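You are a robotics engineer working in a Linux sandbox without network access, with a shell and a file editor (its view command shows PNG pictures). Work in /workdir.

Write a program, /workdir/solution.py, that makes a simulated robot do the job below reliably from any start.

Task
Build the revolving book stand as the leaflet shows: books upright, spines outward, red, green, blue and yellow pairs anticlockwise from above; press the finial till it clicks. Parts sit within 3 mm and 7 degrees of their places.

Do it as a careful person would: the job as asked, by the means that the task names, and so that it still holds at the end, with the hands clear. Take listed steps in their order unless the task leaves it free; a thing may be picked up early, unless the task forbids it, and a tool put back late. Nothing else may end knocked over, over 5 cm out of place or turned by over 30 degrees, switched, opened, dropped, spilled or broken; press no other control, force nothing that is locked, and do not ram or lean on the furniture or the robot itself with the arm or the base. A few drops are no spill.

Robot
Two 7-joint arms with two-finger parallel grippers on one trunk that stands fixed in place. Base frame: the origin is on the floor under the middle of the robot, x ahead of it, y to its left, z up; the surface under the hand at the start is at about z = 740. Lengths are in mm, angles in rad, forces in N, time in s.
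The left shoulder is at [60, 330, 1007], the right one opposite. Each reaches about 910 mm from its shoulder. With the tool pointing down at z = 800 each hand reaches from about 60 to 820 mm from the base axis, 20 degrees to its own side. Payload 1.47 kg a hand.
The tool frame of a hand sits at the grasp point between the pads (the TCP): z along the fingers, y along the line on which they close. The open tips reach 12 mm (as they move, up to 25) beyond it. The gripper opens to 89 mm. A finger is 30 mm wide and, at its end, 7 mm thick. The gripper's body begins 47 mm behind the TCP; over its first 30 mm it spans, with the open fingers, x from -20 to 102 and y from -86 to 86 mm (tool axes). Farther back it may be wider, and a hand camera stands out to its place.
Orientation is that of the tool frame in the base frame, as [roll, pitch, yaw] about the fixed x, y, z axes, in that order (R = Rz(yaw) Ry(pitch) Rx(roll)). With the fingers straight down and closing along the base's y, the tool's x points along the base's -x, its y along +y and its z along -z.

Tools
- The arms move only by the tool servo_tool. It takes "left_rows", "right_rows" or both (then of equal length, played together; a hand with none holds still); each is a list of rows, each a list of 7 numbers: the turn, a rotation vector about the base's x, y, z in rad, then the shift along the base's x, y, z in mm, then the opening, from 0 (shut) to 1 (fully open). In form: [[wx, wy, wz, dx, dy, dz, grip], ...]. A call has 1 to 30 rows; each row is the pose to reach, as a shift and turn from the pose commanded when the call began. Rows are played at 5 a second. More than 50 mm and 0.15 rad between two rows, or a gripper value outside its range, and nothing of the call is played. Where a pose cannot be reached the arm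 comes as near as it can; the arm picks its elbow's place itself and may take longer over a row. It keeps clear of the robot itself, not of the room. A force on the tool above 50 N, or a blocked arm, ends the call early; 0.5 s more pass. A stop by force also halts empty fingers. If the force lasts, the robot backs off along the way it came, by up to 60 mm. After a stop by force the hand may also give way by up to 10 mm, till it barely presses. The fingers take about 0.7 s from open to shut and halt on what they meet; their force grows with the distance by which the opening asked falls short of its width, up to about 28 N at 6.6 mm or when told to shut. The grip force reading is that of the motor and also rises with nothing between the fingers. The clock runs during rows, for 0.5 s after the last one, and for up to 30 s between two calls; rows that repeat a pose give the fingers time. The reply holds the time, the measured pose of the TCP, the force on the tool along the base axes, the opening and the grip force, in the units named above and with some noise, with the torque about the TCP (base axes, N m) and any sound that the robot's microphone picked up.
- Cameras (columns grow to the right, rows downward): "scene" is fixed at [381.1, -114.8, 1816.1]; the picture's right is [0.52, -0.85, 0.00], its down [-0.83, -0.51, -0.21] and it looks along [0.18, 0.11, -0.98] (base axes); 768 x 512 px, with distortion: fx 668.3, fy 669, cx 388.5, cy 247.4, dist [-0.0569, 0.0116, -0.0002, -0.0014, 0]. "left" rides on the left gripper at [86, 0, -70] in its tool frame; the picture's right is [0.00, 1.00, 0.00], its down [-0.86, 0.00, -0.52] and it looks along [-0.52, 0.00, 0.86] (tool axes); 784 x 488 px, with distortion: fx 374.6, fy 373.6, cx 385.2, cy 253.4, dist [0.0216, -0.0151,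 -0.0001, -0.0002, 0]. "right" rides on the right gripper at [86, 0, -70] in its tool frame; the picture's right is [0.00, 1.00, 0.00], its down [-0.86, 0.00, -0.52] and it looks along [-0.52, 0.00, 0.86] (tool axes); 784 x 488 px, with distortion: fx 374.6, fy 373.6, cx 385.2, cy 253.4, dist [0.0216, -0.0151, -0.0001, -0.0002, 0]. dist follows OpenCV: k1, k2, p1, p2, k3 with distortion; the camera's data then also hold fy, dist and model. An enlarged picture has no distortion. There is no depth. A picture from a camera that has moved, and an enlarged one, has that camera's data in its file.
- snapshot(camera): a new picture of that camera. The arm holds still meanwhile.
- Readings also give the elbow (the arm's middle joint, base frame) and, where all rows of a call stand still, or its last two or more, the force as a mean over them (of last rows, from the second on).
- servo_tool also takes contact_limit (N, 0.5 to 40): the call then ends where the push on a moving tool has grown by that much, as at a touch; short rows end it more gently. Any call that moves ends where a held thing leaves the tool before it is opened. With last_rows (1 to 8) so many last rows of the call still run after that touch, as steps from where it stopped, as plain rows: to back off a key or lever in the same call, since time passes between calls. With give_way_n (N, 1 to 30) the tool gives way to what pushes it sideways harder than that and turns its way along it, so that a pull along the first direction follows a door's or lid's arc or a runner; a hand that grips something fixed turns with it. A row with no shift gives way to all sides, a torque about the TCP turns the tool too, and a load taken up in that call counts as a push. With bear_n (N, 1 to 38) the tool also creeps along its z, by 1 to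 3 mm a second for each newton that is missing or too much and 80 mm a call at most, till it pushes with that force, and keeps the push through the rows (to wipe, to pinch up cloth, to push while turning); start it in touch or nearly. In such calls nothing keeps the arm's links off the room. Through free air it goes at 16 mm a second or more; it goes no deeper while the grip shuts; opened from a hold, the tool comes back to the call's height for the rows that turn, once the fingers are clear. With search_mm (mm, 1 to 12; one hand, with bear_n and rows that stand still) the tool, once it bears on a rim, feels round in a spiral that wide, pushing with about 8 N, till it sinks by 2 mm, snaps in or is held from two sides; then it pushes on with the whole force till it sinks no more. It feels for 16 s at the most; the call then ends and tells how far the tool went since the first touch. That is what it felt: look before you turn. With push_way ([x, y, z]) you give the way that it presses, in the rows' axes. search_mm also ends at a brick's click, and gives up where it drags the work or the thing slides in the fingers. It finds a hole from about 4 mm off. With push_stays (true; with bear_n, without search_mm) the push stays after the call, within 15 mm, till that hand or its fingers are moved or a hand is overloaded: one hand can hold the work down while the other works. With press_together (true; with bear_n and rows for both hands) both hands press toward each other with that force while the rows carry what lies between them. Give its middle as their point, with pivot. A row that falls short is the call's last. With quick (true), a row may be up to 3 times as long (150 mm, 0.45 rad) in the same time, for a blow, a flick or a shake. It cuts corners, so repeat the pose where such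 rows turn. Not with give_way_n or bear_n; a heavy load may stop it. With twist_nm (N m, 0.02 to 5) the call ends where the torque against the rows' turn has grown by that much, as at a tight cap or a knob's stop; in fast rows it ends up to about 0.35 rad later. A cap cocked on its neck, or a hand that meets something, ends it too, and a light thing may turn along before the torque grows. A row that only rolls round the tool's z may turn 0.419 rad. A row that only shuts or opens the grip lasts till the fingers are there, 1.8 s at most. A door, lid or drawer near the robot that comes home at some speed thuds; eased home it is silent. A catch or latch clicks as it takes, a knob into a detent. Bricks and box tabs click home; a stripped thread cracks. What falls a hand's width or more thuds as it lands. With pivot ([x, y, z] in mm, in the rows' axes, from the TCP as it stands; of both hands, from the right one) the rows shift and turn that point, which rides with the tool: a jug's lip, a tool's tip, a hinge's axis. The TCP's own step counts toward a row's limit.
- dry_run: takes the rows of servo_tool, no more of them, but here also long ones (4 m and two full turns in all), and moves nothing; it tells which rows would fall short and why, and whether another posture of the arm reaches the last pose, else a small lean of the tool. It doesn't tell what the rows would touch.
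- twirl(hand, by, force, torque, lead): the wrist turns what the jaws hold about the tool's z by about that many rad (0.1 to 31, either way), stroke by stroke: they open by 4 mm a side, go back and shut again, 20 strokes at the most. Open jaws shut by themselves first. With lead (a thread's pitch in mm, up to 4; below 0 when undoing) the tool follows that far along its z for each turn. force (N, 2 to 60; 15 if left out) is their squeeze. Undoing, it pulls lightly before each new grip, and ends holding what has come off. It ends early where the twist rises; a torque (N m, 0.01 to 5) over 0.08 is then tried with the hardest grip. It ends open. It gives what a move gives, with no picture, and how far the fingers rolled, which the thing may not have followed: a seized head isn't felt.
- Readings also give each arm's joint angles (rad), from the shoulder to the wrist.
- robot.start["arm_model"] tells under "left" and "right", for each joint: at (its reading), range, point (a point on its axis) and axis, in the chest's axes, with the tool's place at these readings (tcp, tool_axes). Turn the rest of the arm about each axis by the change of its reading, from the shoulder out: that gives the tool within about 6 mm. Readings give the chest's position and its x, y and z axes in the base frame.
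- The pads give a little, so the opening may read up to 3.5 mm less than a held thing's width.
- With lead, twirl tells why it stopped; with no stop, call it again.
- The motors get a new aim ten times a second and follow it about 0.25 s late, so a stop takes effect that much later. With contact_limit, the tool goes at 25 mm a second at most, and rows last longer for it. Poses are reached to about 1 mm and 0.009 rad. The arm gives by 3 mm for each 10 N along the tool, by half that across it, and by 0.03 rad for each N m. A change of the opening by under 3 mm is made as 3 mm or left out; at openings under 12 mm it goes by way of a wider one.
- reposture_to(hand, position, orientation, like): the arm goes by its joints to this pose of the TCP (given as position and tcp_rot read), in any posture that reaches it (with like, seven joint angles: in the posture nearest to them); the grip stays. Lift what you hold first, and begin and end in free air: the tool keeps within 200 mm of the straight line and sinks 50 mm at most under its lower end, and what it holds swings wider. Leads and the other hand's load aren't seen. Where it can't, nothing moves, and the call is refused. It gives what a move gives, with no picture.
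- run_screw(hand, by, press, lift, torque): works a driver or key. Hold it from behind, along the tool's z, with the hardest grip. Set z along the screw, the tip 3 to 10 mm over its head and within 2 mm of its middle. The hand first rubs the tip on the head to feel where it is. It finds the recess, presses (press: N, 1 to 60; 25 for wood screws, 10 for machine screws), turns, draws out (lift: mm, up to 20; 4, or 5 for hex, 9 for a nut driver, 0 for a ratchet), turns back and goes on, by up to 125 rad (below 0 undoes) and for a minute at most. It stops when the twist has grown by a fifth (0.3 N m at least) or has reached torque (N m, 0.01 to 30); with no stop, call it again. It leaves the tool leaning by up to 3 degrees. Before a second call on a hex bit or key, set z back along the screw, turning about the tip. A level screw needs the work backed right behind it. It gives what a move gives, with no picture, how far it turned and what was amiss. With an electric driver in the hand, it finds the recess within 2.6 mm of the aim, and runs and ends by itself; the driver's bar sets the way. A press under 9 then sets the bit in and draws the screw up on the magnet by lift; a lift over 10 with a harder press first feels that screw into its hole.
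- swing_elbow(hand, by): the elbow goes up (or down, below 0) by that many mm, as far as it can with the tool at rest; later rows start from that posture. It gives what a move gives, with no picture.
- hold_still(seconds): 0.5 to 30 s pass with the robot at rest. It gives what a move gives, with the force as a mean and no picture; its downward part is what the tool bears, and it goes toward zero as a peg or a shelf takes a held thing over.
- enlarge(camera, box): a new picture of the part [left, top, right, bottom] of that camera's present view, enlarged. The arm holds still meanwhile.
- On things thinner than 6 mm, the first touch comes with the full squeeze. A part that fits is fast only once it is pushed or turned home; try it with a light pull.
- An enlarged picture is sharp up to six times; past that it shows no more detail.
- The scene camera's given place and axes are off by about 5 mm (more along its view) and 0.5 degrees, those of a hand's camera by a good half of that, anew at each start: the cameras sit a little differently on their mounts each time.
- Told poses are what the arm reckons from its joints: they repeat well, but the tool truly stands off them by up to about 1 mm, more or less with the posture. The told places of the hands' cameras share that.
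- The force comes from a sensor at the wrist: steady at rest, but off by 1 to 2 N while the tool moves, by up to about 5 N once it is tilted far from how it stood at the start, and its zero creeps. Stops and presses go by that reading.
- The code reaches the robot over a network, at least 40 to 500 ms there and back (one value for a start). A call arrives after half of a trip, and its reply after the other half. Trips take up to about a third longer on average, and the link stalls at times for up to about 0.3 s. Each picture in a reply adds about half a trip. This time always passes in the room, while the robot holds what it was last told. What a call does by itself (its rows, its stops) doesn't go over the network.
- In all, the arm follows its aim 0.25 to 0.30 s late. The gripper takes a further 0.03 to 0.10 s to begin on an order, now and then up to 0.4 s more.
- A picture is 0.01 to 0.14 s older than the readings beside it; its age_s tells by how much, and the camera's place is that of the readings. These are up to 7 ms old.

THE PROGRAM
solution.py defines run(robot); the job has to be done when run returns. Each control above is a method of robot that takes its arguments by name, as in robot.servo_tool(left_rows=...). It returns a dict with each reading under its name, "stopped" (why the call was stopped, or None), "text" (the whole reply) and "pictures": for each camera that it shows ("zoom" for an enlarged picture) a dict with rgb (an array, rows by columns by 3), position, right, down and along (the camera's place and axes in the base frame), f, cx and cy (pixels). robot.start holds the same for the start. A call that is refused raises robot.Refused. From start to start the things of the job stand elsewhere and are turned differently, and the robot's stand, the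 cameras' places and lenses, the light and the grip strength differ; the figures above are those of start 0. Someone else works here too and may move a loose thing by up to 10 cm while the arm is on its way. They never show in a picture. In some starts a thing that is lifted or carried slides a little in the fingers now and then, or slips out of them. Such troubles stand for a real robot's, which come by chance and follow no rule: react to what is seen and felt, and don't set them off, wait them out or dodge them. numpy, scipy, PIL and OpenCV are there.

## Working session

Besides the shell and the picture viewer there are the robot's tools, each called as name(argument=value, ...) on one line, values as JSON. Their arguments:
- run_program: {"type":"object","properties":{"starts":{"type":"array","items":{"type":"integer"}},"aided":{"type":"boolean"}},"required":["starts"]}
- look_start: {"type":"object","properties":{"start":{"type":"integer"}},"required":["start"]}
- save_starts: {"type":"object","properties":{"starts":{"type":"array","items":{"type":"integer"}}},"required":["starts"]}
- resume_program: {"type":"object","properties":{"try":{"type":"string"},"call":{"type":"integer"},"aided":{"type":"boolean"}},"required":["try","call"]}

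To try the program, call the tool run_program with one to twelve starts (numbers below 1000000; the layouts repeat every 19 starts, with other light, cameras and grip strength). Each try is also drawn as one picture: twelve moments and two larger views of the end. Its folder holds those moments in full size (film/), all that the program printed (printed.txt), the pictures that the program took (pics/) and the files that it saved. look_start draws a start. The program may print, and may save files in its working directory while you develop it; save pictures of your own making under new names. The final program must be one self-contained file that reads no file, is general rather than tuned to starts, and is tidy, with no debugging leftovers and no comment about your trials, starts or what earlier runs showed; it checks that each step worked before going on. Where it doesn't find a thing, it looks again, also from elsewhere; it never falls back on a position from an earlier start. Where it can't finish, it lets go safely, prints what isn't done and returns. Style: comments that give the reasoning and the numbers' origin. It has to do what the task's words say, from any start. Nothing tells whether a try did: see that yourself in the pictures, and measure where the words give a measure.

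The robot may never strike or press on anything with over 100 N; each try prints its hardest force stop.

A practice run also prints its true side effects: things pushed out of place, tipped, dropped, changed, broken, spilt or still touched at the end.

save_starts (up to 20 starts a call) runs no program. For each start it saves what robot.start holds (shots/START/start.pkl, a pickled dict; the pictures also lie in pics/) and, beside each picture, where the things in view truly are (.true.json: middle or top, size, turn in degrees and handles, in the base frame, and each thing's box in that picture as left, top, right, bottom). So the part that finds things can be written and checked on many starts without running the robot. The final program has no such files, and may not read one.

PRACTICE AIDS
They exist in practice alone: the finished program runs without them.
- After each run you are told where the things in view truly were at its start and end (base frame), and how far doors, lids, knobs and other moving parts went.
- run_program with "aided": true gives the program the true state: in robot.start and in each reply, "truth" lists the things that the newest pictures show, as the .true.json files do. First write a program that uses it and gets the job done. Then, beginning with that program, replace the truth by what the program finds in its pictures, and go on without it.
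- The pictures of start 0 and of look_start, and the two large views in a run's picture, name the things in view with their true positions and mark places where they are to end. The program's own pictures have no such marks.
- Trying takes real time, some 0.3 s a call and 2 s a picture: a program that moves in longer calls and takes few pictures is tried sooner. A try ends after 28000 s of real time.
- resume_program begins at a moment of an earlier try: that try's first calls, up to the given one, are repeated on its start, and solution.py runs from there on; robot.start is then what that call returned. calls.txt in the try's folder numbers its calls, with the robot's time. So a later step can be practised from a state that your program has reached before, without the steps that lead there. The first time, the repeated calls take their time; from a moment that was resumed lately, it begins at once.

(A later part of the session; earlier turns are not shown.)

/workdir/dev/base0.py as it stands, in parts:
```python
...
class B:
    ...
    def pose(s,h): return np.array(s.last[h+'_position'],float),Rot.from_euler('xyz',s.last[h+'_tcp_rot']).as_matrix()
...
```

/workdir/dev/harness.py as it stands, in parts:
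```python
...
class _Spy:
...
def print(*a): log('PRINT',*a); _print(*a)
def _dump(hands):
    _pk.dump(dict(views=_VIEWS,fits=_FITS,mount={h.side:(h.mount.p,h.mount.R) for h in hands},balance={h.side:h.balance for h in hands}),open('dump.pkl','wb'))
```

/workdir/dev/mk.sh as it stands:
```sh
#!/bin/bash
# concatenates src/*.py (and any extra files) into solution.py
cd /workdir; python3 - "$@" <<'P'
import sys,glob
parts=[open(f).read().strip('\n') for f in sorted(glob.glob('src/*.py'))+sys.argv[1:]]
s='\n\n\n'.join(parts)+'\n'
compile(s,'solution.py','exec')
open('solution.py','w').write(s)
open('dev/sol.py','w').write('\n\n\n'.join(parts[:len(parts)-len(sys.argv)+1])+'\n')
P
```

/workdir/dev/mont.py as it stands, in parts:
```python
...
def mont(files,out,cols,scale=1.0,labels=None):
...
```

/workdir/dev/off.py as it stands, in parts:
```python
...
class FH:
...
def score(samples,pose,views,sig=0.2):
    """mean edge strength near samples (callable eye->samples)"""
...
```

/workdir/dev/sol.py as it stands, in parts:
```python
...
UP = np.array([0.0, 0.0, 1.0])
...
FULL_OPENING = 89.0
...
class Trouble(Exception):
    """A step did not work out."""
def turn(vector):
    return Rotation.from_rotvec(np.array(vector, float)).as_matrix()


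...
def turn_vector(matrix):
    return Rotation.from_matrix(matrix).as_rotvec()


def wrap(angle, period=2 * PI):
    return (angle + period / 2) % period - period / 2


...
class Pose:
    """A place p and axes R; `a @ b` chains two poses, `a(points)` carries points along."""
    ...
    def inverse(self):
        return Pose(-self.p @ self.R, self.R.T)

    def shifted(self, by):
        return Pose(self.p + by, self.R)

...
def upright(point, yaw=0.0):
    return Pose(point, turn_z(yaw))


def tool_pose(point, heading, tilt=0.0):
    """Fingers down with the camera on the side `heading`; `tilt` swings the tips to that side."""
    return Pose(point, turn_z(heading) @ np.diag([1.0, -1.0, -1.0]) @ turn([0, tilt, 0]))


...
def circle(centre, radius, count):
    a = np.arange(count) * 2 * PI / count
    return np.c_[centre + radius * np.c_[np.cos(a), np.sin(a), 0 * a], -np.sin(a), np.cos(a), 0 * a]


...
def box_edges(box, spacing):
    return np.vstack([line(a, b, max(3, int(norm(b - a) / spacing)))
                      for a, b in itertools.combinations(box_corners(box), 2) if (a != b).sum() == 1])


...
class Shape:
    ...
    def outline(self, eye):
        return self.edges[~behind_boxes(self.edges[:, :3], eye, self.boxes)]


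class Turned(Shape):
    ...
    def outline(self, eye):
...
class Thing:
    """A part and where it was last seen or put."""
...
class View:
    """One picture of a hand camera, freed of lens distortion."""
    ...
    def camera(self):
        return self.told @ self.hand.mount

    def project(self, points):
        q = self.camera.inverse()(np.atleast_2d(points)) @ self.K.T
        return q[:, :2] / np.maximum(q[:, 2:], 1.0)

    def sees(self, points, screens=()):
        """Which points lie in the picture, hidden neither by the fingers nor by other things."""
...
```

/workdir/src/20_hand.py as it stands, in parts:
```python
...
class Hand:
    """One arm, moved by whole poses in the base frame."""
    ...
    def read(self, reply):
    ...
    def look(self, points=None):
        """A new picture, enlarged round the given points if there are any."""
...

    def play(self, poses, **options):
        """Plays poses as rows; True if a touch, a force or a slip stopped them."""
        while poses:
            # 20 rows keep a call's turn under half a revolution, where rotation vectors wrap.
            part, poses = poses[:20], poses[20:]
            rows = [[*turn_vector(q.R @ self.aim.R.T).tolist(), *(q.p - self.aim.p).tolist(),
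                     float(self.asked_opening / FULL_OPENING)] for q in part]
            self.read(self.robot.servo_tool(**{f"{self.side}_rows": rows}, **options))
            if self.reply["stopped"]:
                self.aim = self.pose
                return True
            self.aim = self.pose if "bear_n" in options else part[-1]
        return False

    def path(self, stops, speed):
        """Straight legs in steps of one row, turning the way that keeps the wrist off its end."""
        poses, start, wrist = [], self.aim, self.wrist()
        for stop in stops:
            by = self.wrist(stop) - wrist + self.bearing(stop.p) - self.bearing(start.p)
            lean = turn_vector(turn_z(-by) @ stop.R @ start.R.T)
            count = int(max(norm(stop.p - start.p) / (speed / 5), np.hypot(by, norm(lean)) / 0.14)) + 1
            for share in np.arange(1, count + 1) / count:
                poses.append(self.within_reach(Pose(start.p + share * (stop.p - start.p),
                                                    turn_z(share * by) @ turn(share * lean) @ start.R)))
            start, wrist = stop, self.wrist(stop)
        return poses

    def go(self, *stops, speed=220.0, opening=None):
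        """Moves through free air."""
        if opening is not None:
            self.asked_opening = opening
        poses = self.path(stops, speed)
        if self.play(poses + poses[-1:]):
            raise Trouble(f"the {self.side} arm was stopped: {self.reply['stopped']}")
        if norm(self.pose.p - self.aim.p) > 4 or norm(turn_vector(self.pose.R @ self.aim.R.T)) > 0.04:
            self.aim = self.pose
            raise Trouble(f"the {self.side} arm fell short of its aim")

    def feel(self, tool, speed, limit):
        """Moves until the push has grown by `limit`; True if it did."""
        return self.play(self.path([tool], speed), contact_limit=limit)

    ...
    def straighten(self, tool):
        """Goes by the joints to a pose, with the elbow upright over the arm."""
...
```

```bash
cd /workdir; grep -v '  \. ' runs/007_start0/log.txt | sed 's/  */ /g' | cut -c1-190; grep 'contact_limit' runs/007_start0/log.txt | sed 's/  */ /g; s/j357.*\] //' | cut -c1-250
```

```text
4 12 fit#0 lower deck [2] s=0.99 [668.51 302.75 749.95] yaw -2.94 lean [-0.16 -0.05] step [ 0.68 -3.22 1.95] [ 0.06 -0.16 0.06]
6 15 fit#1 lower deck [3] s=0.97 [670.32 305.93 749.98] yaw -2.92 lean [ 0.11 -0.13] step [2.32 0.05 1.98] [0.12 0.11 0.08]
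8 18 fit#2 lower deck [4] s=1.00 [668.8 306.91 749.65] yaw -2.95 lean [ 0.09 -0.12] step [0.76 0.96 1.65] [0.12 0.09 0.05]
10 20 fit#3 lower deck [5] s=0.99 [667.02 307.89 750.07] yaw -2.94 lean [0.26 0.08] step [-1.08 1.83 2.07] [-0.09 0.25 0.06]
12 24 fit#4 lower deck [6] s=0.99 [664.82 304.77 749.94] yaw -2.95 lean [0.15 0.21] step [-3.11 -1.39 1.94] [-0.22 0.13 0.05]
12 24 cal [667.59 305.21 748. ] yaw -2.61 lean [0.06 0.03] 0.28 [1.24 0.95 2.61] [ 0.16 0.28 -0.22]
15 28 fit#5 partition [7] s=0.92 [447.88 167.8 748. ] yaw -92.62 lean [ 0. -0.] step [ 0.21 -0.11 -0. ] [-0. 0. 0.38]
17 32 fit#6 partition [8] s=0.84 [447.16 167.87 748. ] yaw -92.61 lean [-0. 0.] step [ 0.18 -0.83 -0. ] [ 0. -0. 0.39]
19 36 fit#7 partition [9] s=0.93 [447.72 167.9 748. ] yaw -92.65 lean [0. 0.] step [ 0.11 -0.27 -0. ] [-0. -0. 0.35]
19 36 fit#8 partition [7, 8, 9] s=0.90 [447.81 167.61 747.3 ] yaw -92.68 lean [ 0. -0.] step [ 0.4 -0.17 -0.7 ] [-0. 0. 0.32]
22 41 fit#9 foot [10] s=0.74 [564.42 -20.54 740. ] yaw 0.00 lean [-0. -0.] step [-0.58 -0.54 -0. ] [ 0. -0. 0.]
24 45 fit#10 foot [11] s=0.76 [564.71 -20.43 740. ] yaw 0.00 lean [ 0. -0.] step [-0.29 -0.43 -0. ] [0. 0. 0.]
26 49 fit#11 foot [12] s=0.74 [564.71 -20.19 740. ] yaw 0.00 lean [-0. 0.] step [-0.29 -0.19 -0. ] [-0. -0. 0.]
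26 49 fit#12 foot [10, 11, 12] s=0.87 [564.55 -20.41 737.52] yaw -0.00 lean [ 0. -0.] step [-0.45 -0.41 -2.48] [ 0. 0. -0.]
29 55 fit#13 bearing ring [13] s=0.97 [702.13 56.73 740. ] yaw -0.00 lean [0. 0.] step [-0.87 -0.27 0. ] [-0. 0. -0.]
31 59 fit#14 bearing ring [14] s=1.00 [702.39 56.56 740. ] yaw 0.00 lean [-0. 0.] step [-0.61 -0.44 -0. ] [-0. -0. 0.]
33 62 fit#15 bearing ring [15] s=0.99 [702.21 56.64 740. ] yaw -0.00 lean [-0. -0.] step [-0.79 -0.36 -0. ] [ 0. -0. -0.]
33 62 fit#16 bearing ring [13, 14, 15] s=0.99 [702.22 56.65 739.82] yaw -0.00 lean [0. 0.] step [-0.78 -0.35 -0.18] [-0. 0. -0.]
47 77 quant [[ 0.7 0.55 0.4 0.25 0.1 -0.05 -0.2 -0.35 -0.5 -0.65 -0.8 -0.95 -0.5 -0.75]
 [ 0.03 0.03 0.03 0.03 0.03 0.03 0.03 0.03 0.03 0.03 0.03 0.03 0.33 0.33]
 [ 0.1 0.1 0.1 0.1 0.1 0.1 0.1 0.1 0.1 0.1 0.1 0.1 0.1 -0.1 ]] [ 0.23 1.01 0.38 0.86 -0.34 1.32 -1.47]
61 92 quant [[-0.75 -0.75 -0.75 -0.75 -0.75 -0.75 -0.75 -0.75 -0.75 -0.75 -0.75 -1.25 -1.15 -1.15]
 [ 0.18 0.03 -0.12 -0.27 -0.42 -0.57 -0.72 -0.87 -1.02 -1.17 -1.32 -0.57 -0.82 -0.97]
 [ 0. 0. 0. 0. 0. 0. 0. 0. 0. 0. 0. -0.1 -0.1 0. ]] [ 0.22 1. 0.39 0.87 -0.33 1.31 -1.47]
65 99 held [-1.17 -0.22 25.78] yaw -179.83 lean [ 0. -0.09]
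67 101 fit#17 bearing ring [16] s=0.86 [695.89 59.99 920.98] yaw -114.60 lean [0.06 0.04] step [ 0.06 0.23 -0.24] [-0.04 -0.06 -0.01]
67 101 fit#18 bearing ring [16] s=0.87 [695.88 59.96 921.03] yaw -114.59 lean [0.04 0.06] step [ 0.1 0.23 -0.19] [-0.01 -0.07 -0. ]
67 101 held [-1.06 -0.23 25.97] yaw -179.83 lean [-0.07 -0.1 ]
72 113 ring [564.68 -20.84 823.23] yaw -114.59 lean [0.04 0.06]
74 116 clock: 115.6
left_position: [563.6, -21.1, 851.9]
left_tcp_rot: [-3.14, 0.0, -1.997]
left_ft_force: [0.0, 0.1, 0.2]
left_mean force: [0.08, 0.17, 0.12]
left_moment: [-0.01, 0.0, 0.0]
left_opening: 45.1
left_grasp_force: 0.0
left_joint angles: [0.248, 0.649, 0.468, 1.539, -0.325, 1.028, -1.196]
left_elbow: [262.0, 254.0, 1211.9]
right_position: [329.9, -480.0, 1049.8]
right_tcp_rot: [-3.14, -0.002, 0.002]
right_ft_force: [0.3, 0.3, -0.1]
right_mean force: [0.11, 0.25, -0.09]
right_moment: [-0.03, 0.05, 0.0]
right_opening: 88.8
right_grasp_force: 0.0
right_joint angles: [-0.492, -0.585, -0.012, 2.332, -0.005, 1.395, -0.503]
right_elbow: [-44.0, -275.0, 1280.0]
left joints allow a turn about the tool's z of: [2.094, -4.887]
chest position: [0.2, 0.1, 1006.8]
chest axes: [[1.0, 0.0, 0.0], [0.0, 1.0, 0.0], [0.0, 0.0, 1.0]]
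76 117 fit#19 bearing ring [17] s=0.81 [564.29 -20.5 757.68] yaw -0.00 lean [0. 0.] step [-0.26 -0.09 -0.32] [-0. 0. -0.]
79 126 held [ 1.46 -0.51 95.39] yaw 179.80 lean [-0.17 0.06]
81 128 fit#20 lower deck [18] s=0.96 [667.79 304.67 920.74] yaw -2.65 lean [ 0.17 -0.07] step [ 0.45 0.35 -0.86] [0.1 0.11 0.07]
81 128 fit#21 lower deck [18] s=0.96 [667.81 304.67 920.78] yaw -2.66 lean [ 0.16 -0.06] step [ 0.46 0.37 -0.82] [0.09 0.1 0.07]
81 128 held [ 1.78 -0.49 96.22] yaw 179.73 lean [-0.06 0.14]
83 131 fit#22 foot [19] s=0.58 [563.64 -21.53 737.52] yaw -0.00 lean [ 0. -0.] step [-0.91 -1.12 0. ] [ 0. -0. -0.]
94 151 deck [564.69 -20.07 765.58] yaw -0.13 lean [ 0.05 -0.05]
100 159 fit#23 partition [20, 21] s=0.81 [447.91 167.81 748.1 ] yaw -92.47 lean [ 0.12 -0.01] step [ 0.19 -0.08 0.1 ] [-0.12 -0. 0.53]
104 167 held [-0.32 -0.15 93.3 ] yaw -179.72 lean [ 0. -0.09]
106 169 fit#24 partition [22] s=0.90 [448.04 168.37 917.88] yaw -92.38 lean [-0.12 1.01] step [-1.69 0.2 -2.73] [ 0.28 -1. 0.09]
106 169 fit#25 partition [22] s=0.94 [448.06 167.64 920.45] yaw -92.54 lean [-0.16 0.28] step [-0.01 0.24 -0.16] [ 0.29 -0.28 -0.07]
106 169 held [ 0.04 -0.62 93.45] yaw -179.65 lean [-0.28 0.2 ]
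108 172 fit#26 lower deck [23] s=0.98 [564.27 -20.57 766.15] yaw -0.25 lean [0.07 0.04] step [-0.42 -0.5 0.57] [-0.09 0.02 -0.12]
109 172 fit#27 partition [23, 24] s=0.90 [550.13 -69.76 803.17] yaw -90.11 lean [0.32 0.63] step [-1.19 0.12 -1.07] [-0.15 -0.53 0.13]
109 172 fit#28 partition [23, 24] s=0.96 [550.19 -70.14 804.4 ] yaw -90.23 lean [0.29 0.29] step [-0.36 0.15 0.16] [-0.12 -0.18 0.01]
109 172 held [-0.08 -0.61 93.3 ] yaw -179.66 lean [-0.46 0.08]
109 172 goal [550.59 -64.5 781.19] yaw -90.25 lean [0.07 0.04]
118 182 rel [0.54 0.1 1.81] yaw 0.02 lean [-0.25 0.23]
120 186 rel [ 0.03 0.41 -9.89] yaw 0.02 lean [-0.25 0.23]
124 189 fit#29 lower deck [27] s=0.97 [563.93 -20.72 766.19] yaw -0.15 lean [ 0.02 -0.01] step [-0.34 -0.15 0.04] [ 0.04 -0.05 0.1 ]
124 189 fit#30 partition [27] s=0.71 [550.09 -63.44 774.62] yaw -90.15 lean [ 0.73 -0.44] step [-1.08 -0.93 3.31] [-0.44 0.72 0.08]
128 194 fit#31 partition [28, 29] s=0.82 [489.52 165.68 747.56] yaw -92.72 lean [-0.04 0. ] step [ 0.35 -0.46 -0.44] [0.04 0. 0.28]
132 202 held [-0.2 -0.36 93.54] yaw -179.87 lean [-0. -0.05]
134 204 fit#32 partition [30] s=0.93 [489.52 166.03 920.24] yaw -92.99 lean [-0.2 0.41] step [-0.49 0.17 -0.22] [ 0.3 -0.4 -0.28]
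134 204 fit#33 partition [30] s=0.92 [489.46 165.96 920.45] yaw -92.94 lean [-0.17 0.31] step [-0.28 0.16 -0.01] [ 0.27 -0.3 -0.23]
134 204 held [-0.08 -0.52 93.55] yaw -179.65 lean [-0.31 0.22]
136 208 fit#34 lower deck [31] s=0.82 [563.86 -20.63 766.1 ] yaw -0.17 lean [ 0.01 -0.06] step [-0.06 0.09 -0.09] [ 0.05 -0.01 -0.01]
137 208 fit#35 partition [31, 32] s=0.86 [610.48 -35.07 798.77] yaw -0.02 lean [0.2 0.27] step [-2.31 -0.32 -6.99] [-0.17 0.28 0.1 ]
137 208 fit#36 partition [31, 32] s=0.87 [613.05 -34.99 805.65] yaw -0.31 lean [-0.14 0.39] step [-0.19 -0.11 -0.1 ] [-0.29 -0.07 -0.19]
137 208 held [-0.18 -0.03 93.65] yaw -179.45 lean [-0.37 -0.07]
137 208 goal [607.83 -34.27 781.08] yaw -0.17 lean [ 0.01 -0.06]
141 214 rel [0.14 0.04 1.67] yaw 0.19 lean [0.02 0.04]
143 218 rel [ 0.54 0.13 -10.53] yaw 0.19 lean [0.02 0.04]
147 221 fit#37 lower deck [35] s=0.83 [564.04 -20.89 766.21] yaw 0.11 lean [ 0.04 -0. ] step [ 0.18 -0.26 0.11] [-0.06 0.03 0.27]
147 221 fit#38 partition [35] s=0.84 [607.79 -34.49 770.11] yaw 0.29 lean [-0.17 1.76] step [-0.57 -0.36 -0.44] [-1.78 -0.2 0.27]
151 227 fit#39 partition [36, 37] s=0.82 [531. 163.82 748.43] yaw -92.83 lean [ 0.06 -0. ] step [ 0.23 -0.99 0.43] [-0.06 -0. 0.17]
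155 234 held [-0.32 -0.46 93.27] yaw -179.93 lean [ 0.23 -0.15]
157 236 fit#40 partition [38] s=0.87 [530.42 160.68 924.63] yaw -92.51 lean [0.44 5.3 ] step [-4.32 0.26 2.97] [-0.13 -5.32 0.32]
157 236 fit#41 partition [38] s=0.88 [531.03 162.95 921.12] yaw -93.06 lean [-0.19 0.14] step [ 0.2 0.26 -0.22] [ 0.26 -0.13 -0.24]
157 236 held [ 0.05 -0.6 93.48] yaw -179.70 lean [0.1 0.11]
160 244 fit#42 lower deck [39] s=0.81 [563.99 -20.71 766.32] yaw 0.13 lean [-0.06 -0.03] step [-0.05 0.17 0.11] [ 0.03 -0.1 0.02]
161 244 fit#43 partition [39, 40] s=0.90 [577.34 28.86 806.57] yaw 89.94 lean [-0.1 1.33] step [1.5 0.19 0.54] [ 0. 1.34 -0.17]
161 244 fit#44 partition [39, 40] s=0.91 [577.36 28.88 805.97] yaw 90.00 lean [-0.1 0.23] step [ 0.08 0.18 -0.04] [-0.01 0.25 -0.11]
161 244 held [-0.2 -0.78 93.52] yaw -179.59 lean [0.35 0.1 ]
161 244 goal [577.38 23.31 781.36] yaw 90.13 lean [-0.06 -0.03]
170 255 rel [ 0.34 -0.69 1.91] yaw 0.39 lean [-0.02 -0.07]
172 257 rel [ 0.15 -0.69 -0.19] yaw 0.39 lean [ 0.09 -0.07]
175 260 rel [-0.16 0.31 1.62] yaw -0.13 lean [-0.02 -0.07]
177 264 rel [ -0.15 0.42 -10.28] yaw -0.13 lean [ 0.09 -0.07]
181 267 fit#45 lower deck [45] s=0.83 [564.07 -20.74 766.1 ] yaw 0.03 lean [-0. -0.01] step [ 0.08 -0.03 -0.23] [-0.02 0.06 -0.09]
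181 267 fit#46 partition [45] s=0.89 [577.65 23.73 773.02] yaw 90.29 lean [-0.16 0.67] step [ 0.57 -0.68 1.94] [-0.17 0.61 0.29]
186 276 fit#47 partition [46, 47] s=0.82 [572.6 161.74 747.61] yaw -93.00 lean [ 0.04 -0. ] step [ 0.34 -1.39 -0.39] [-0.04 0. 0. ]
190 284 held [-1.01 -0.12 94.09] yaw 179.89 lean [ 0.29 -0. ]
192 286 fit#48 partition [48] s=0.94 [572.5 161.87 921.69] yaw -93.42 lean [-0.16 0.46] step [-0.46 0.44 -0.11] [ 0.22 -0.45 -0.42]
192 286 fit#49 partition [48] s=0.90 [572.32 161.83 921.85] yaw -93.06 lean [-0.15 0.37] step [-0.29 0.29 0.04] [ 0.2 -0.36 -0.06]
192 286 held [-0.83 -0.56 94.05] yaw 179.96 lean [-0.07 0.2 ]
194 290 fit#50 lower deck [49] s=0.58 [564.04 -20.68 765.92] yaw -0.02 lean [0.11 0.21] step [-0.02 0.06 -0.18] [-0.22 0.12 -0.05]
195 290 fit#51 partition [49, 50] s=0.90 [510.24 -7.35 807.38] yaw 179.34 lean [ 1.76 -0.21] step [ 1.22 -0.07 1.51] [-0.08 -1.57 -0.5 ]
195 290 fit#52 partition [49, 50] s=0.90 [513.56 -7.38 806.07] yaw 179.46 lean [ 0.16 -0.18] step [ 0.01 -0.08 0.22] [-0.06 0.02 -0.38]
195 290 held [-0.85 -0.4 93.83] yaw -179.67 lean [-0.05 0.14]
195 290 goal [520.08 -7.11 780.95] yaw 179.98 lean [0.11 0.21]
196 293 rel [ 0.12 -0.13 1.62] yaw -0.52 lean [-0.05 0.39]
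198 297 rel [ 0.08 -0.37 -9.98] yaw -0.52 lean [-0.17 0.39]
202 300 fit#53 lower deck [53] s=0.71 [563.93 -20.72 765.89] yaw -0.24 lean [0.07 0.07] step [-0.11 -0.05 -0.03] [ 0.14 -0.04 -0.22]
202 300 fit#54 partition [53] s=0.89 [521.34 -7.08 772.95] yaw -179.88 lean [-1.13 -2.09] step [-1.36 0.28 1.99] [-1.92 1.4 0.65]
64 98 . l ser 9 [ 0. 0. -40.] ('contact_limit', 6) -> [701.5, 55.7, 765.5] F [0.0, 0.3, 0.4] o 46.80 
71 109 . l ser 9 [ 0. 0. -14.] ('contact_limit', 4) -> [563.9, -21.3, 910.7] F [0.1, 0.2, -0.5] o 36.00 
72 113 . l ser 16 [ 0. 0. -62.] ('contact_limit', 6) -> [564.0, -21.7, 849.2] F [0.3, 0.2, 0.7] o 36.00 
78 125 . l ser 9 [ 0. 0. -40.] ('contact_limit', 6) -> [666.5, 304.6, 843.1] F [0.0, 0.1, 0.3] o 45.10 
91 142 . l ser 9 [ 0. 0. -14.] ('contact_limit', 4) -> [563.2, -20.5, 981.3] F [0.2, 0.4, -2.0] o 31.90 
92 147 . l ser 20 [ 0. 0. -95.8] ('contact_limit', 10) -> [562.9, -20.6, 885.3] F [0.4, 0.0, -2.3] o 31.90 
93 149 . l ser 4 [ 0. 0. -19.2] ('contact_limit', 10) -> [562.9, -20.4, 866.0] F [0.6, 0.2, -1.9] o 31.90 
94 151 . l ser 9 [ 0. 0. -8.] ('contact_limit', 4) -> [563.1, -20.4, 861.8] F [0.3, 0.0, -1.4] o 31.90 {'stopped': "stopped in row 9 (left hand): the force on the tool changed by as much as was asked; the commanded pose now lies on the row's line, as
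103 166 . l ser 9 [ 0. 0. -40.] ('contact_limit', 6) -> [447.8, 167.5, 841.3] F [0.1, 0.3, 0.1] o 15.60 
120 186 . l ser 14 [ 0. 0. -13.] ('contact_limit', 4) -> [551.0, -64.9, 864.6] F [-0.2, 0.6, 2.5] o 4.80 
131 201 . l ser 9 [ 0. 0. -40.] ('contact_limit', 6) -> [489.1, 165.4, 841.3] F [0.4, -0.1, 0.5] o 16.10 
143 218 . l ser 14 [ 0. 0. -13.] ('contact_limit', 4) -> [609.2, -34.3, 864.2] F [0.1, 0.6, 1.1] o 4.80 
154 233 . l ser 9 [ 0. 0. -40.] ('contact_limit', 6) -> [530.3, 164.0, 841.5] F [0.5, 0.3, 0.7] o 16.10 
172 257 . l ser 14 [ 0. 0. -13.] ('contact_limit', 4) -> [578.7, 23.2, 874.7] F [0.5, 0.0, 0.9] o 4.80 {'stopped': "stopped in row 6 (left hand): the force on the tool changed by as much as was asked; the commanded pose now lies on the row's line, as
177 264 . l ser 14 [ 0. 0. -13.] ('contact_limit', 4) -> [577.6, 22.9, 864.6] F [-0.2, 0.3, 2.2] o 4.80 
189 283 . l ser 9 [ 0. 0. -40.] ('contact_limit', 6) -> [572.7, 161.1, 841.9] F [0.6, 0.2, 0.2] o 16.10 
198 297 . l ser 14 [ 0. 0. -13.] ('contact_limit', 4) -> [519.5, -6.9, 864.8] F [0.3, 0.2, 1.6] o 4.80 
```

```bash
cd /workdir; grep '  \. ' runs/007_start0/log.txt | awk '($1>=110&&$1<=120)||($1>=162&&$1<=177)||($1>=84&&$1<=90)' | sed 's/  */ /g; s/F .*//' ; grep -m1 -o "'stopped.*" runs/007_start0/log.txt; grep -v contact_limit runs/007_start0/log.txt | grep -o "{.*" | head; sed -n 36,38p runs/007_start0/calls.txt | cut -c1-400; grep '  \. ' runs/007_start0/log.txt | awk '($1==65||$1==79||$1==104||$1==66||$1==80)' | sed 's/  */ /g'
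cat > dev/ov.py <<'P'
"""ov.py RUN cols size fit[:viewpos]...  (or vN for a plain view) -> dev/a.png"""
from off import *
D=Dump(sys.argv[1]); out=[];lab=[]; size=int(sys.argv[3])
for a in sys.argv[4:]:
    if a[0]=='v': v=D.view(int(a[1:])); out.append(cv2.resize(v.rgb,None,fx=size/488,fy=size/488,interpolation=cv2.INTER_AREA)); lab.append(a); continue
    f=D.fits[int(a.split(':')[0])]; vs=f['views'] if ':' not in a else [f['views'][int(a.split(':')[1])]]
    for i in vs: out.append(crop(D.view(i),SH[f['shape']],Pose(*f['pose']),size)); lab.append('%s v%d %.2f'%(a,i,f['support']))
mont(out,'/workdir/dev/a.png',int(sys.argv[2]),1,lab)
P
cat >> dev/off.py <<'P'
import sol
SH={s.name:s for s in vars(sol).values() if isinstance(s,Shape)}
class Dump:
    def __init__(s,run):
        s.dir=glob.glob('/workdir/runs/'+(run if 'start' in run else run+'_*'))[0]
        d=pickle.load(open(s.dir+'/dump.pkl','rb')); s.views,s.fits=d['views'],d['fits']; s.h={}; s.d=d
        for k in d['mount']: s.h[k]=FH(); s.h[k].mount=Pose(*d['mount'][k]); s.h[k].balance=d['balance'][k]; s.h[k].side=k
    def view(s,i):
        e=s.views[i]; h=s.h[e['side']]; h.pose=Pose(*e['tool']); h.opening=e['opening']
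        return View(dict(e['pic'],rgb=cv2.imdecode(e['jpg'],1)),h)
    def args(s,k):
        f=s.fits[k]
        return dict(shape=SH[f['shape']],guess=Pose(*f['guess']),views=[s.view(i) for i in f['views']],spread=f['spread'],about=f['about'],screens=[Thing(SH[n],Pose(p,R)) for n,p,R in f['screens']])
def crop(v,shape,pose,size):
    X=pose(shape.outline(pose.inverse()(v.camera.p))[:,:3]); X=X[v.sees(X)]; U=v.project(X)
    if not len(U): return cv2.resize(v.rgb,(size,size))
    c=(U.min(0)+U.max(0))/2; k=size/((U.max(0)-U.min(0)).max()*1.15+10)
    img=cv2.warpAffine(v.rgb,np.array([[k,0,size/2-k*c[0]],[0,k,size/2-k*c[1]]]),(size,size),flags=cv2.INTER_CUBIC)
    for u in (U-c)*k+size/2: cv2.circle(img,tuple(np.round(u*16).astype(int).tolist()),12,(255,0,255),-1,cv2.LINE_AA,4)
    return img
P
cd dev; python3 ov.py 007 4 390 8 12:0 16:0 18 21 22 28:1 36:1 50 53
```

```text
84 133 . l ser 6 [ 0. -110. 0.] -> [562.3, -21.6, 1005.7] 
85 134 . l ser 2 [ 0. 0. -11.] -> [562.0, -21.8, 995.2] 
86 136 . l ser 1 [0.7 0.7 0. ] -> [563.0, -21.1, 995.1] 
87 136 . l ser 1 [-0. 0.3 0.1] -> [562.9, -21.2, 995.2] 
88 138 . l ser 1 [0. 0.3 0. ] -> [562.2, -20.1, 995.5] 
89 138 . l ser 1 [ 0.5 -0.4 -0.2] -> [563.8, -20.7, 995.0] 
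90 140 . l ser 1 [-0.6 -0. 0.2] -> [562.7, -20.9, 995.0] 
110 175 . l ser 2 [ -0.5 5.2 -22.5] -> [549.7, -65.1, 875.8] 
111 176 . l ser 1 [0.6 0.2 0.5] -> [550.5, -64.5, 877.0] 
112 176 . l ser 1 [ 0.1 -0.2 -0.4] -> [550.8, -65.6, 876.8] 
113 178 . l ser 1 [-0.1 0.5 -0.2] -> [550.4, -64.6, 876.6] 
114 179 . l ser 1 [ 0.1 -0.1 -0.1] -> [550.3, -64.7, 876.3] 
115 180 . l ser 1 [ 0.2 -0.1 0.1] -> [550.7, -65.5, 876.1] 
116 180 . l ser 1 [-0.1 0.5 0.3] -> [550.4, -64.4, 876.8] 
117 182 . l ser 1 [ 0.1 -0.3 -0.2] -> [550.5, -64.5, 876.7] 
118 182 . l ser 1 [ 0.1 -0.2 -0.1] -> [550.7, -65.4, 876.3] 
120 186 . l ser 14 [ 0. 0. -13.] ('contact_limit', 4) -> [551.0, -64.9, 864.6] 
162 247 . l ser 2 [ 0. -6. -22.8] -> [576.8, 23.2, 876.0] 
163 248 . l ser 1 [ 0.8 -0.2 0.6] -> [578.4, 22.9, 877.2] 
164 249 . l ser 1 [-0.3 -0. -0.2] -> [578.3, 22.9, 877.2] 
165 250 . l ser 1 [-0.2 -0. -0.2] -> [578.3, 22.9, 877.2] 
166 251 . l ser 1 [-0.2 -0. -0.2] -> [577.3, 22.5, 876.8] 
167 252 . l ser 1 [0.5 0.3 0.1] -> [578.6, 23.4, 876.9] 
168 253 . l ser 1 [-0.4 -0.4 -0. ] -> [577.4, 22.5, 877.1] 
169 254 . l ser 1 [ 0.4 0.3 -0.2] -> [577.5, 22.6, 877.1] 
170 255 . l ser 1 [ 0.4 0.2 -0.2] -> [578.7, 23.2, 876.8] 
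172 257 . l ser 14 [ 0. 0. -13.] ('contact_limit', 4) -> [578.7, 23.2, 874.7] 
174 259 . l ser 2 [0. 0. 3.] -> [578.5, 23.2, 877.8] 
175 260 . l ser 2 [-1.1 -0.3 -0.8] -> [577.7, 22.7, 876.5] 
177 264 . l ser 14 [ 0. 0. -13.] ('contact_limit', 4) -> [577.6, 22.9, 864.6] 
'stopped': "stopped in row 9 (left hand): the force on the tool changed by as much as was asked; the commanded pose now lies on the row's line, as far along as the tool got", 'stopped in row 9 (left hand)': "the force on the tool changed by as much as was asked; the commanded pose now lies on the row's line, as far along as the tool got"}
36 66.1 s servo_tool
37 67.2 s servo_tool
38 68.2 s servo_tool
65 99 . l ser 1 [0. 0. 0.] -> [701.5, 55.7, 765.6] F [-0.2, 0.4, 0.1] o 36.00 j357 [ 0.35 -0.35 -1.45] 
66 101 . l ser 6 [ -6.2 2.6 181.5] -> [695.2, 59.1, 947.0] F [0.1, 0.3, -0.5] o 36.00 j357 [ 0.37 -0.3 -1.5 ] 
79 126 . l ser 1 [0. 0. 0.] -> [666.5, 304.9, 843.4] F [0.5, 0.8, 0.6] o 31.90 j357 [ 0.06 -0.04 0.02] 
80 128 . l ser 5 [ 0. 0. 173.1] -> [666.4, 304.4, 1017.0] F [0.4, 0.0, -2.5] o 31.90 j357 [ 0.07 -0.03 0.01] 
104 167 . l ser 1 [0. 0. 0.] -> [447.8, 167.5, 841.4] F [0.6, 0.1, 0.5] o 4.80 j357 [ 0.18 -0.01 -1.2 ] 
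```

View /workdir/dev/a.png

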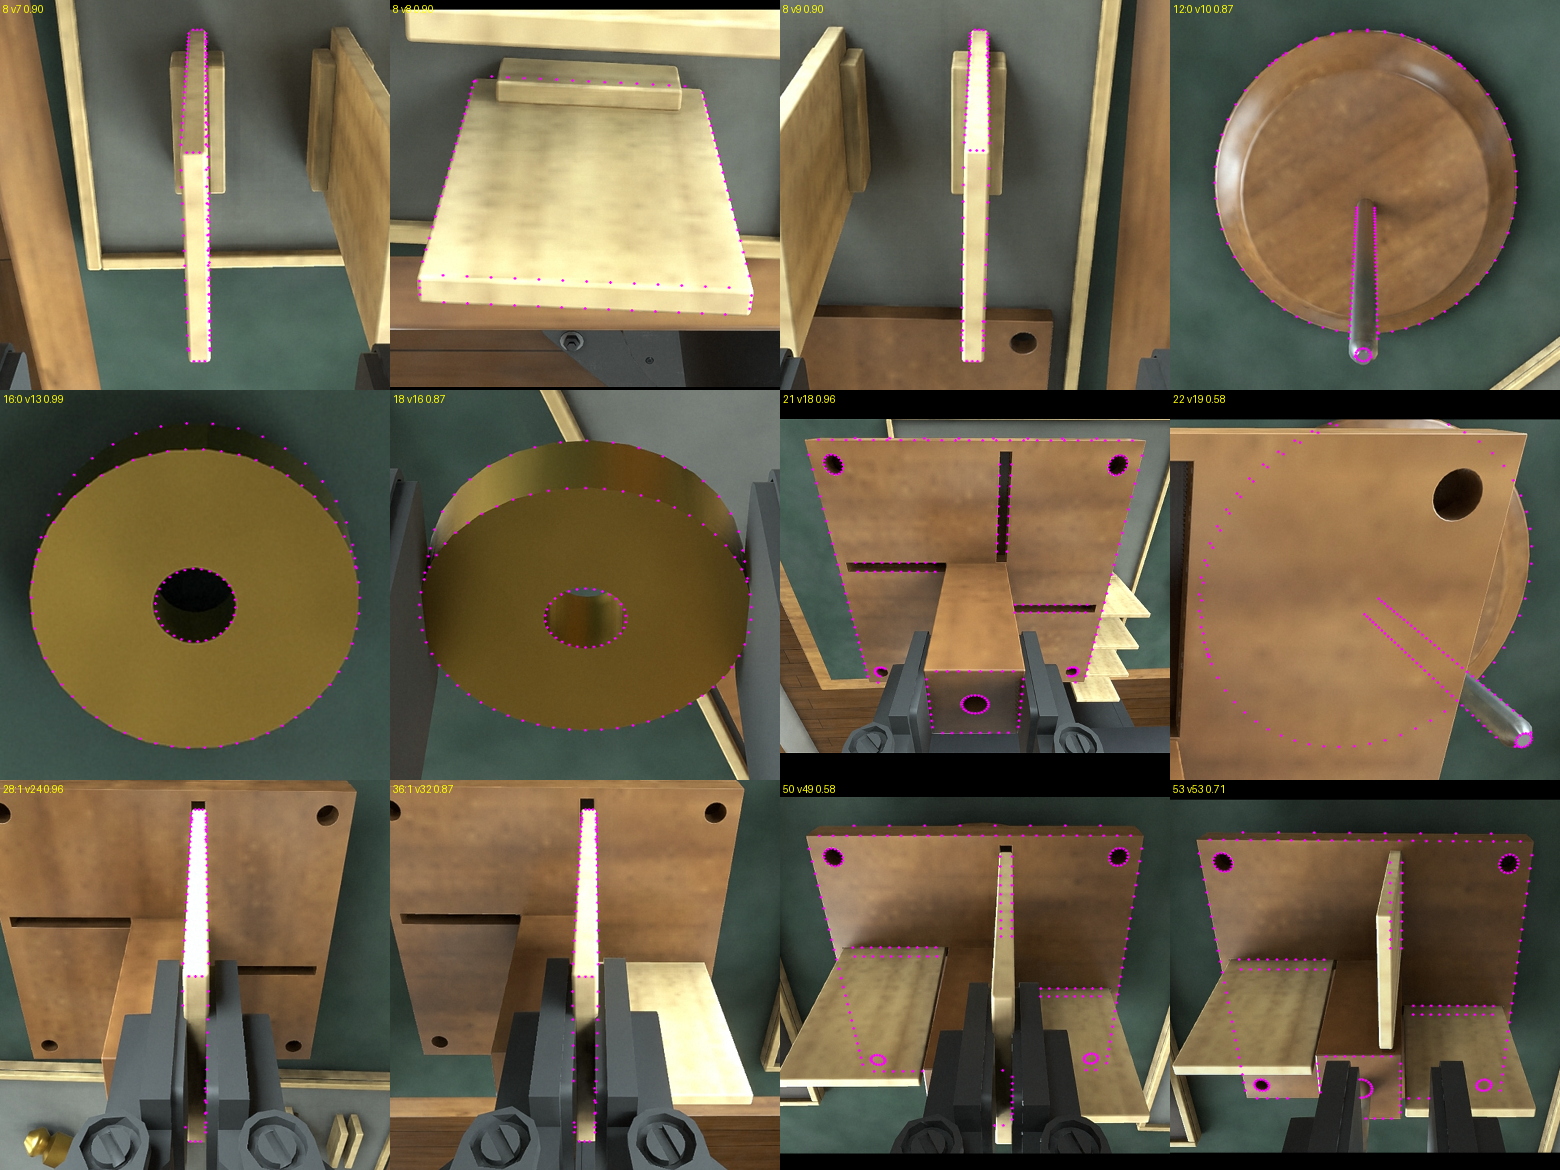

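```bash
cd /workdir; python3 - <<'P'
s=open('src/20_hand.py').read()
a=s.index('    def play('); b=s.index('    def path(')
s=s[:a]+'''    def play(self, poses, **options):
        """Plays poses as rows; True if a touch, a force or a slip stopped them."""
        while poses:
            # 20 rows keep a call's turn under half a revolution, where rotation vectors wrap.
            part, poses, start = poses[:20], poses[20:], self.aim
            rows = np.array([np.r_[turn_vector(q.R @ start.R.T).round(3), (q.p - start.p).round(1),
                                   self.asked_opening / FULL_OPENING] for q in part])
            self.read(self.robot.servo_tool(**{f"{self.side}_rows": rows.tolist()}, **options))
            by, shift = rows[-1, :3], rows[-1, 3:6]
            if "bear_n" in options or (self.reply["stopped"] and "contact_limit" not in options):
                self.aim = self.pose
            else:
                # After a touch the commanded pose lies on the line, as far along as the tool got.
                share = (self.pose.p - start.p) @ shift / (shift @ shift + 1e-9) if self.reply["stopped"] else 1
                self.aim = Pose(start.p + share * shift, turn(np.clip(share, 0, 1) * by) @ start.R)
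            if self.reply["stopped"]:
                return True
        return False

'''+s[b:]
s=s.replace('''            raise Trouble(f"the {self.side} arm fell short of its aim")
''','''            raise Trouble(f"the {self.side} arm fell short of its aim")
        # Readings scatter round the commanded pose, so leaning on them keeps the reckoning true.
        self.aim = Pose(0.85 * self.aim.p + 0.15 * self.pose.p,
                        turn(0.15 * turn_vector(self.pose.R @ self.aim.R.T)) @ self.aim.R)
''')
open('src/20_hand.py','w').write(s)
P
cat > dev/exp2.py <<'P'
def run(robot):
    robot=_Spy(robot)
    L,R=Hand(robot,'left'),Hand(robot,'right')
    try: _exp(robot,L,R)
    except Exception: print(_tb.format_exc()[-800:])
    _dump([L,R])
def _exp(robot,L,R):
    L.straighten(tool_pose([450,290,1050],0))
    d=upright([667.6,305.2,748],np.radians(-2.7))
    L.go(d@tool_pose([0,-25,140],0),opening=0)
    for x,gap in ((0,5),(0,7.3),(0,9),(0,11),(0,13),(0,15),(0,17),(28,9),(25,9),(21,9)):
        L.go(d@tool_pose([x,-15.5-gap,95+27],0))
        hit=L.feel(L.aim.shifted(-UP*50),10,3)
        q=d.inverse()@L.pose
        print(x,gap,hit,'gap %.1f depth %.1f'%(-q.p[1]-15.5,95+24.3-q.p[2]),L.force,L.opening)
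        L.go(d@tool_pose([x,-15.5-gap,95+27],0))
    V=[]
    for hd in (1.5,0,-1.5,-2.6):
        L.go(tool_pose([640,165,900],hd),opening=50); L.look(np.array([[620,145,748],[660,185,770],[660,145,748],[620,185,770]]))
P
dev/mk.sh dev/harness.py dev/exp2.py; cd dev; cat > t_b.py <<'P'
from off import *
from scipy.optimize import minimize
D=Dump('007'); V=[D.view(i) for i in (10,11,12)]; P=upright([564.55,-20.41,740])
def best(smp,x0,V,P,sc=.5):
    b=None; x0=np.array(x0,float)
    for k in range(5):
        x=x0+np.random.normal(size=len(x0))*sc
        o=minimize(lambda x:-score(lambda e:smp(x,e),P,V,.1),x,method='Nelder-Mead',options=dict(initial_simplex=x+np.vstack([0*x,np.eye(len(x))*sc]),maxfev=120))
        if b is None or o.fun<b.fun: b=o
    return b.x,round(b.fun,2)
if __name__=='__main__':
  for nm,z,r in (('rim',8,69.5),('bevel',18,58),('tip',156,2)):
    print(nm,best(lambda x,e:circle((0,0,x[0]),x[1],80),[z,r],V,P,.3 if nm=='tip' else 1))
  V=[D.view(i) for i in (7,8,9,20,21)]; P=upright([447.8,167.6,748],np.radians(-92.68))
  print('part',best(lambda x,e:box_edges(((x[3]-x[0],x[4]-x[1],x[2]),(x[3]+x[0],x[4]+x[1],x[2]+.001)),1),[26,2.5,89,0,0],V,P,.2))
P
python3 t_b.py
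```

```text
rim (array([ 7.17, 70.11]), np.float64(-0.71))
bevel (array([17.08, 55.47]), np.float64(-0.4))
tip (array([155.47,   1.95]), np.float64(-0.55))
part (array([25.8 ,  2.41, 88.87,  0.02,  0.37]), np.float64(-0.51))
```

run_program(starts=[0], aided=true)

```text
start 0: the program ran to its end; ended at 82 s after 42 calls; force stops 0; side effects: none; picture: runs/008_start0/film.png
truly, at the start (base frame, mm): weighted foot middle [565.0, -20.0, 818.0], turned 164.0 degrees; bearing ring middle [703.0, 57.0, 744.0], turned -129.0 degrees; lower deck middle [668.0, 306.0, 795.0], turned -93.0 degrees; top deck middle [502.0, 313.0, 759.0], turned -93.0 degrees; partition middle [448.0, 168.0, 792.0], turned -93.0 degrees; turned post middle [480.0, -191.0, 799.0], turned -90.0 degrees; miniature book middle [655.0, -246.0, 783.0], turned -87.0 degrees; miniature book middle [753.0, -347.0, 775.0], turned -32.0 degrees; partition middle [490.0, 166.0, 792.0], turned -93.0 degrees; turned post middle [480.0, -247.0, 799.0], turned -90.0 degrees; miniature book middle [537.0, -184.0, 783.0], turned 145.0 degrees; miniature book middle [574.0, -415.0, 775.0], turned 85.0 degrees; partition middle [532.0, 164.0, 792.0], turned -93.0 degrees; turned post middle [480.0, -303.0, 799.0], turned -90.0 degrees; miniature book middle [537.0, -303.0, 783.0], turned 77.0 degrees; miniature book middle [655.0, -188.0, 783.0], turned -92.0 degrees
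truly, at the end (base frame, mm): weighted foot middle [565.0, -20.0, 818.0], turned 164.0 degrees; bearing ring middle [703.0, 57.0, 744.0], turned -129.0 degrees; lower deck middle [666.0, 305.0, 795.0], turned -93.0 degrees; top deck middle [502.0, 313.0, 759.0], turned -93.0 degrees; partition middle [448.0, 168.0, 792.0], turned -93.0 degrees; turned post middle [480.0, -191.0, 799.0], turned -90.0 degrees; miniature book middle [655.0, -246.0, 783.0], turned -87.0 degrees; miniature book middle [753.0, -347.0, 775.0], turned -32.0 degrees; partition middle [490.0, 166.0, 792.0], turned -93.0 degrees; turned post middle [480.0, -247.0, 799.0], turned -90.0 degrees; miniature book middle [537.0, -184.0, 783.0], turned 145.0 degrees; miniature book middle [574.0, -415.0, 775.0], turned 85.0 degrees; partition middle [532.0, 164.0, 792.0], turned -93.0 degrees; turned post middle [480.0, -303.0, 799.0], turned -90.0 degrees; miniature book middle [537.0, -303.0, 783.0], turned 77.0 degrees; miniature book middle [655.0, -188.0, 783.0], turned -92.0 degrees
0 5 True gap 5.1 depth 0.3 [ 0.3 -0.1  0.2] 0.0
0 7.3 True gap 7.7 depth 8.1 [-0.2  0.3  0.5] 0.0
0 9 True gap 8.8 depth 7.9 [-0.3  0.4  0.7] 0.0
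0 11 True gap 10.8 depth 7.9 [-0.3  0.4  0.7] 0.0
0 13 True gap 13.3 depth 7.9 [-0.3  0.2  0.5] 0.0
0 15 True gap 15.8 depth 42.1 [-0.4 -0.4  0.6] 0.0
0 17 True gap 17.7 depth 44.2 [-0.7 -0.2  1.2] 0.0
28 9 True gap 8.6 depth 29.8 [ 0.5 -0.1  0.3] 0.0
25 9 True gap 8.8 depth 19.8 [-0.2  0.1  0. ] 0.0
21 9 True gap 9.2 depth 11.3 [1.9 0.5 0.7] 0.0
```

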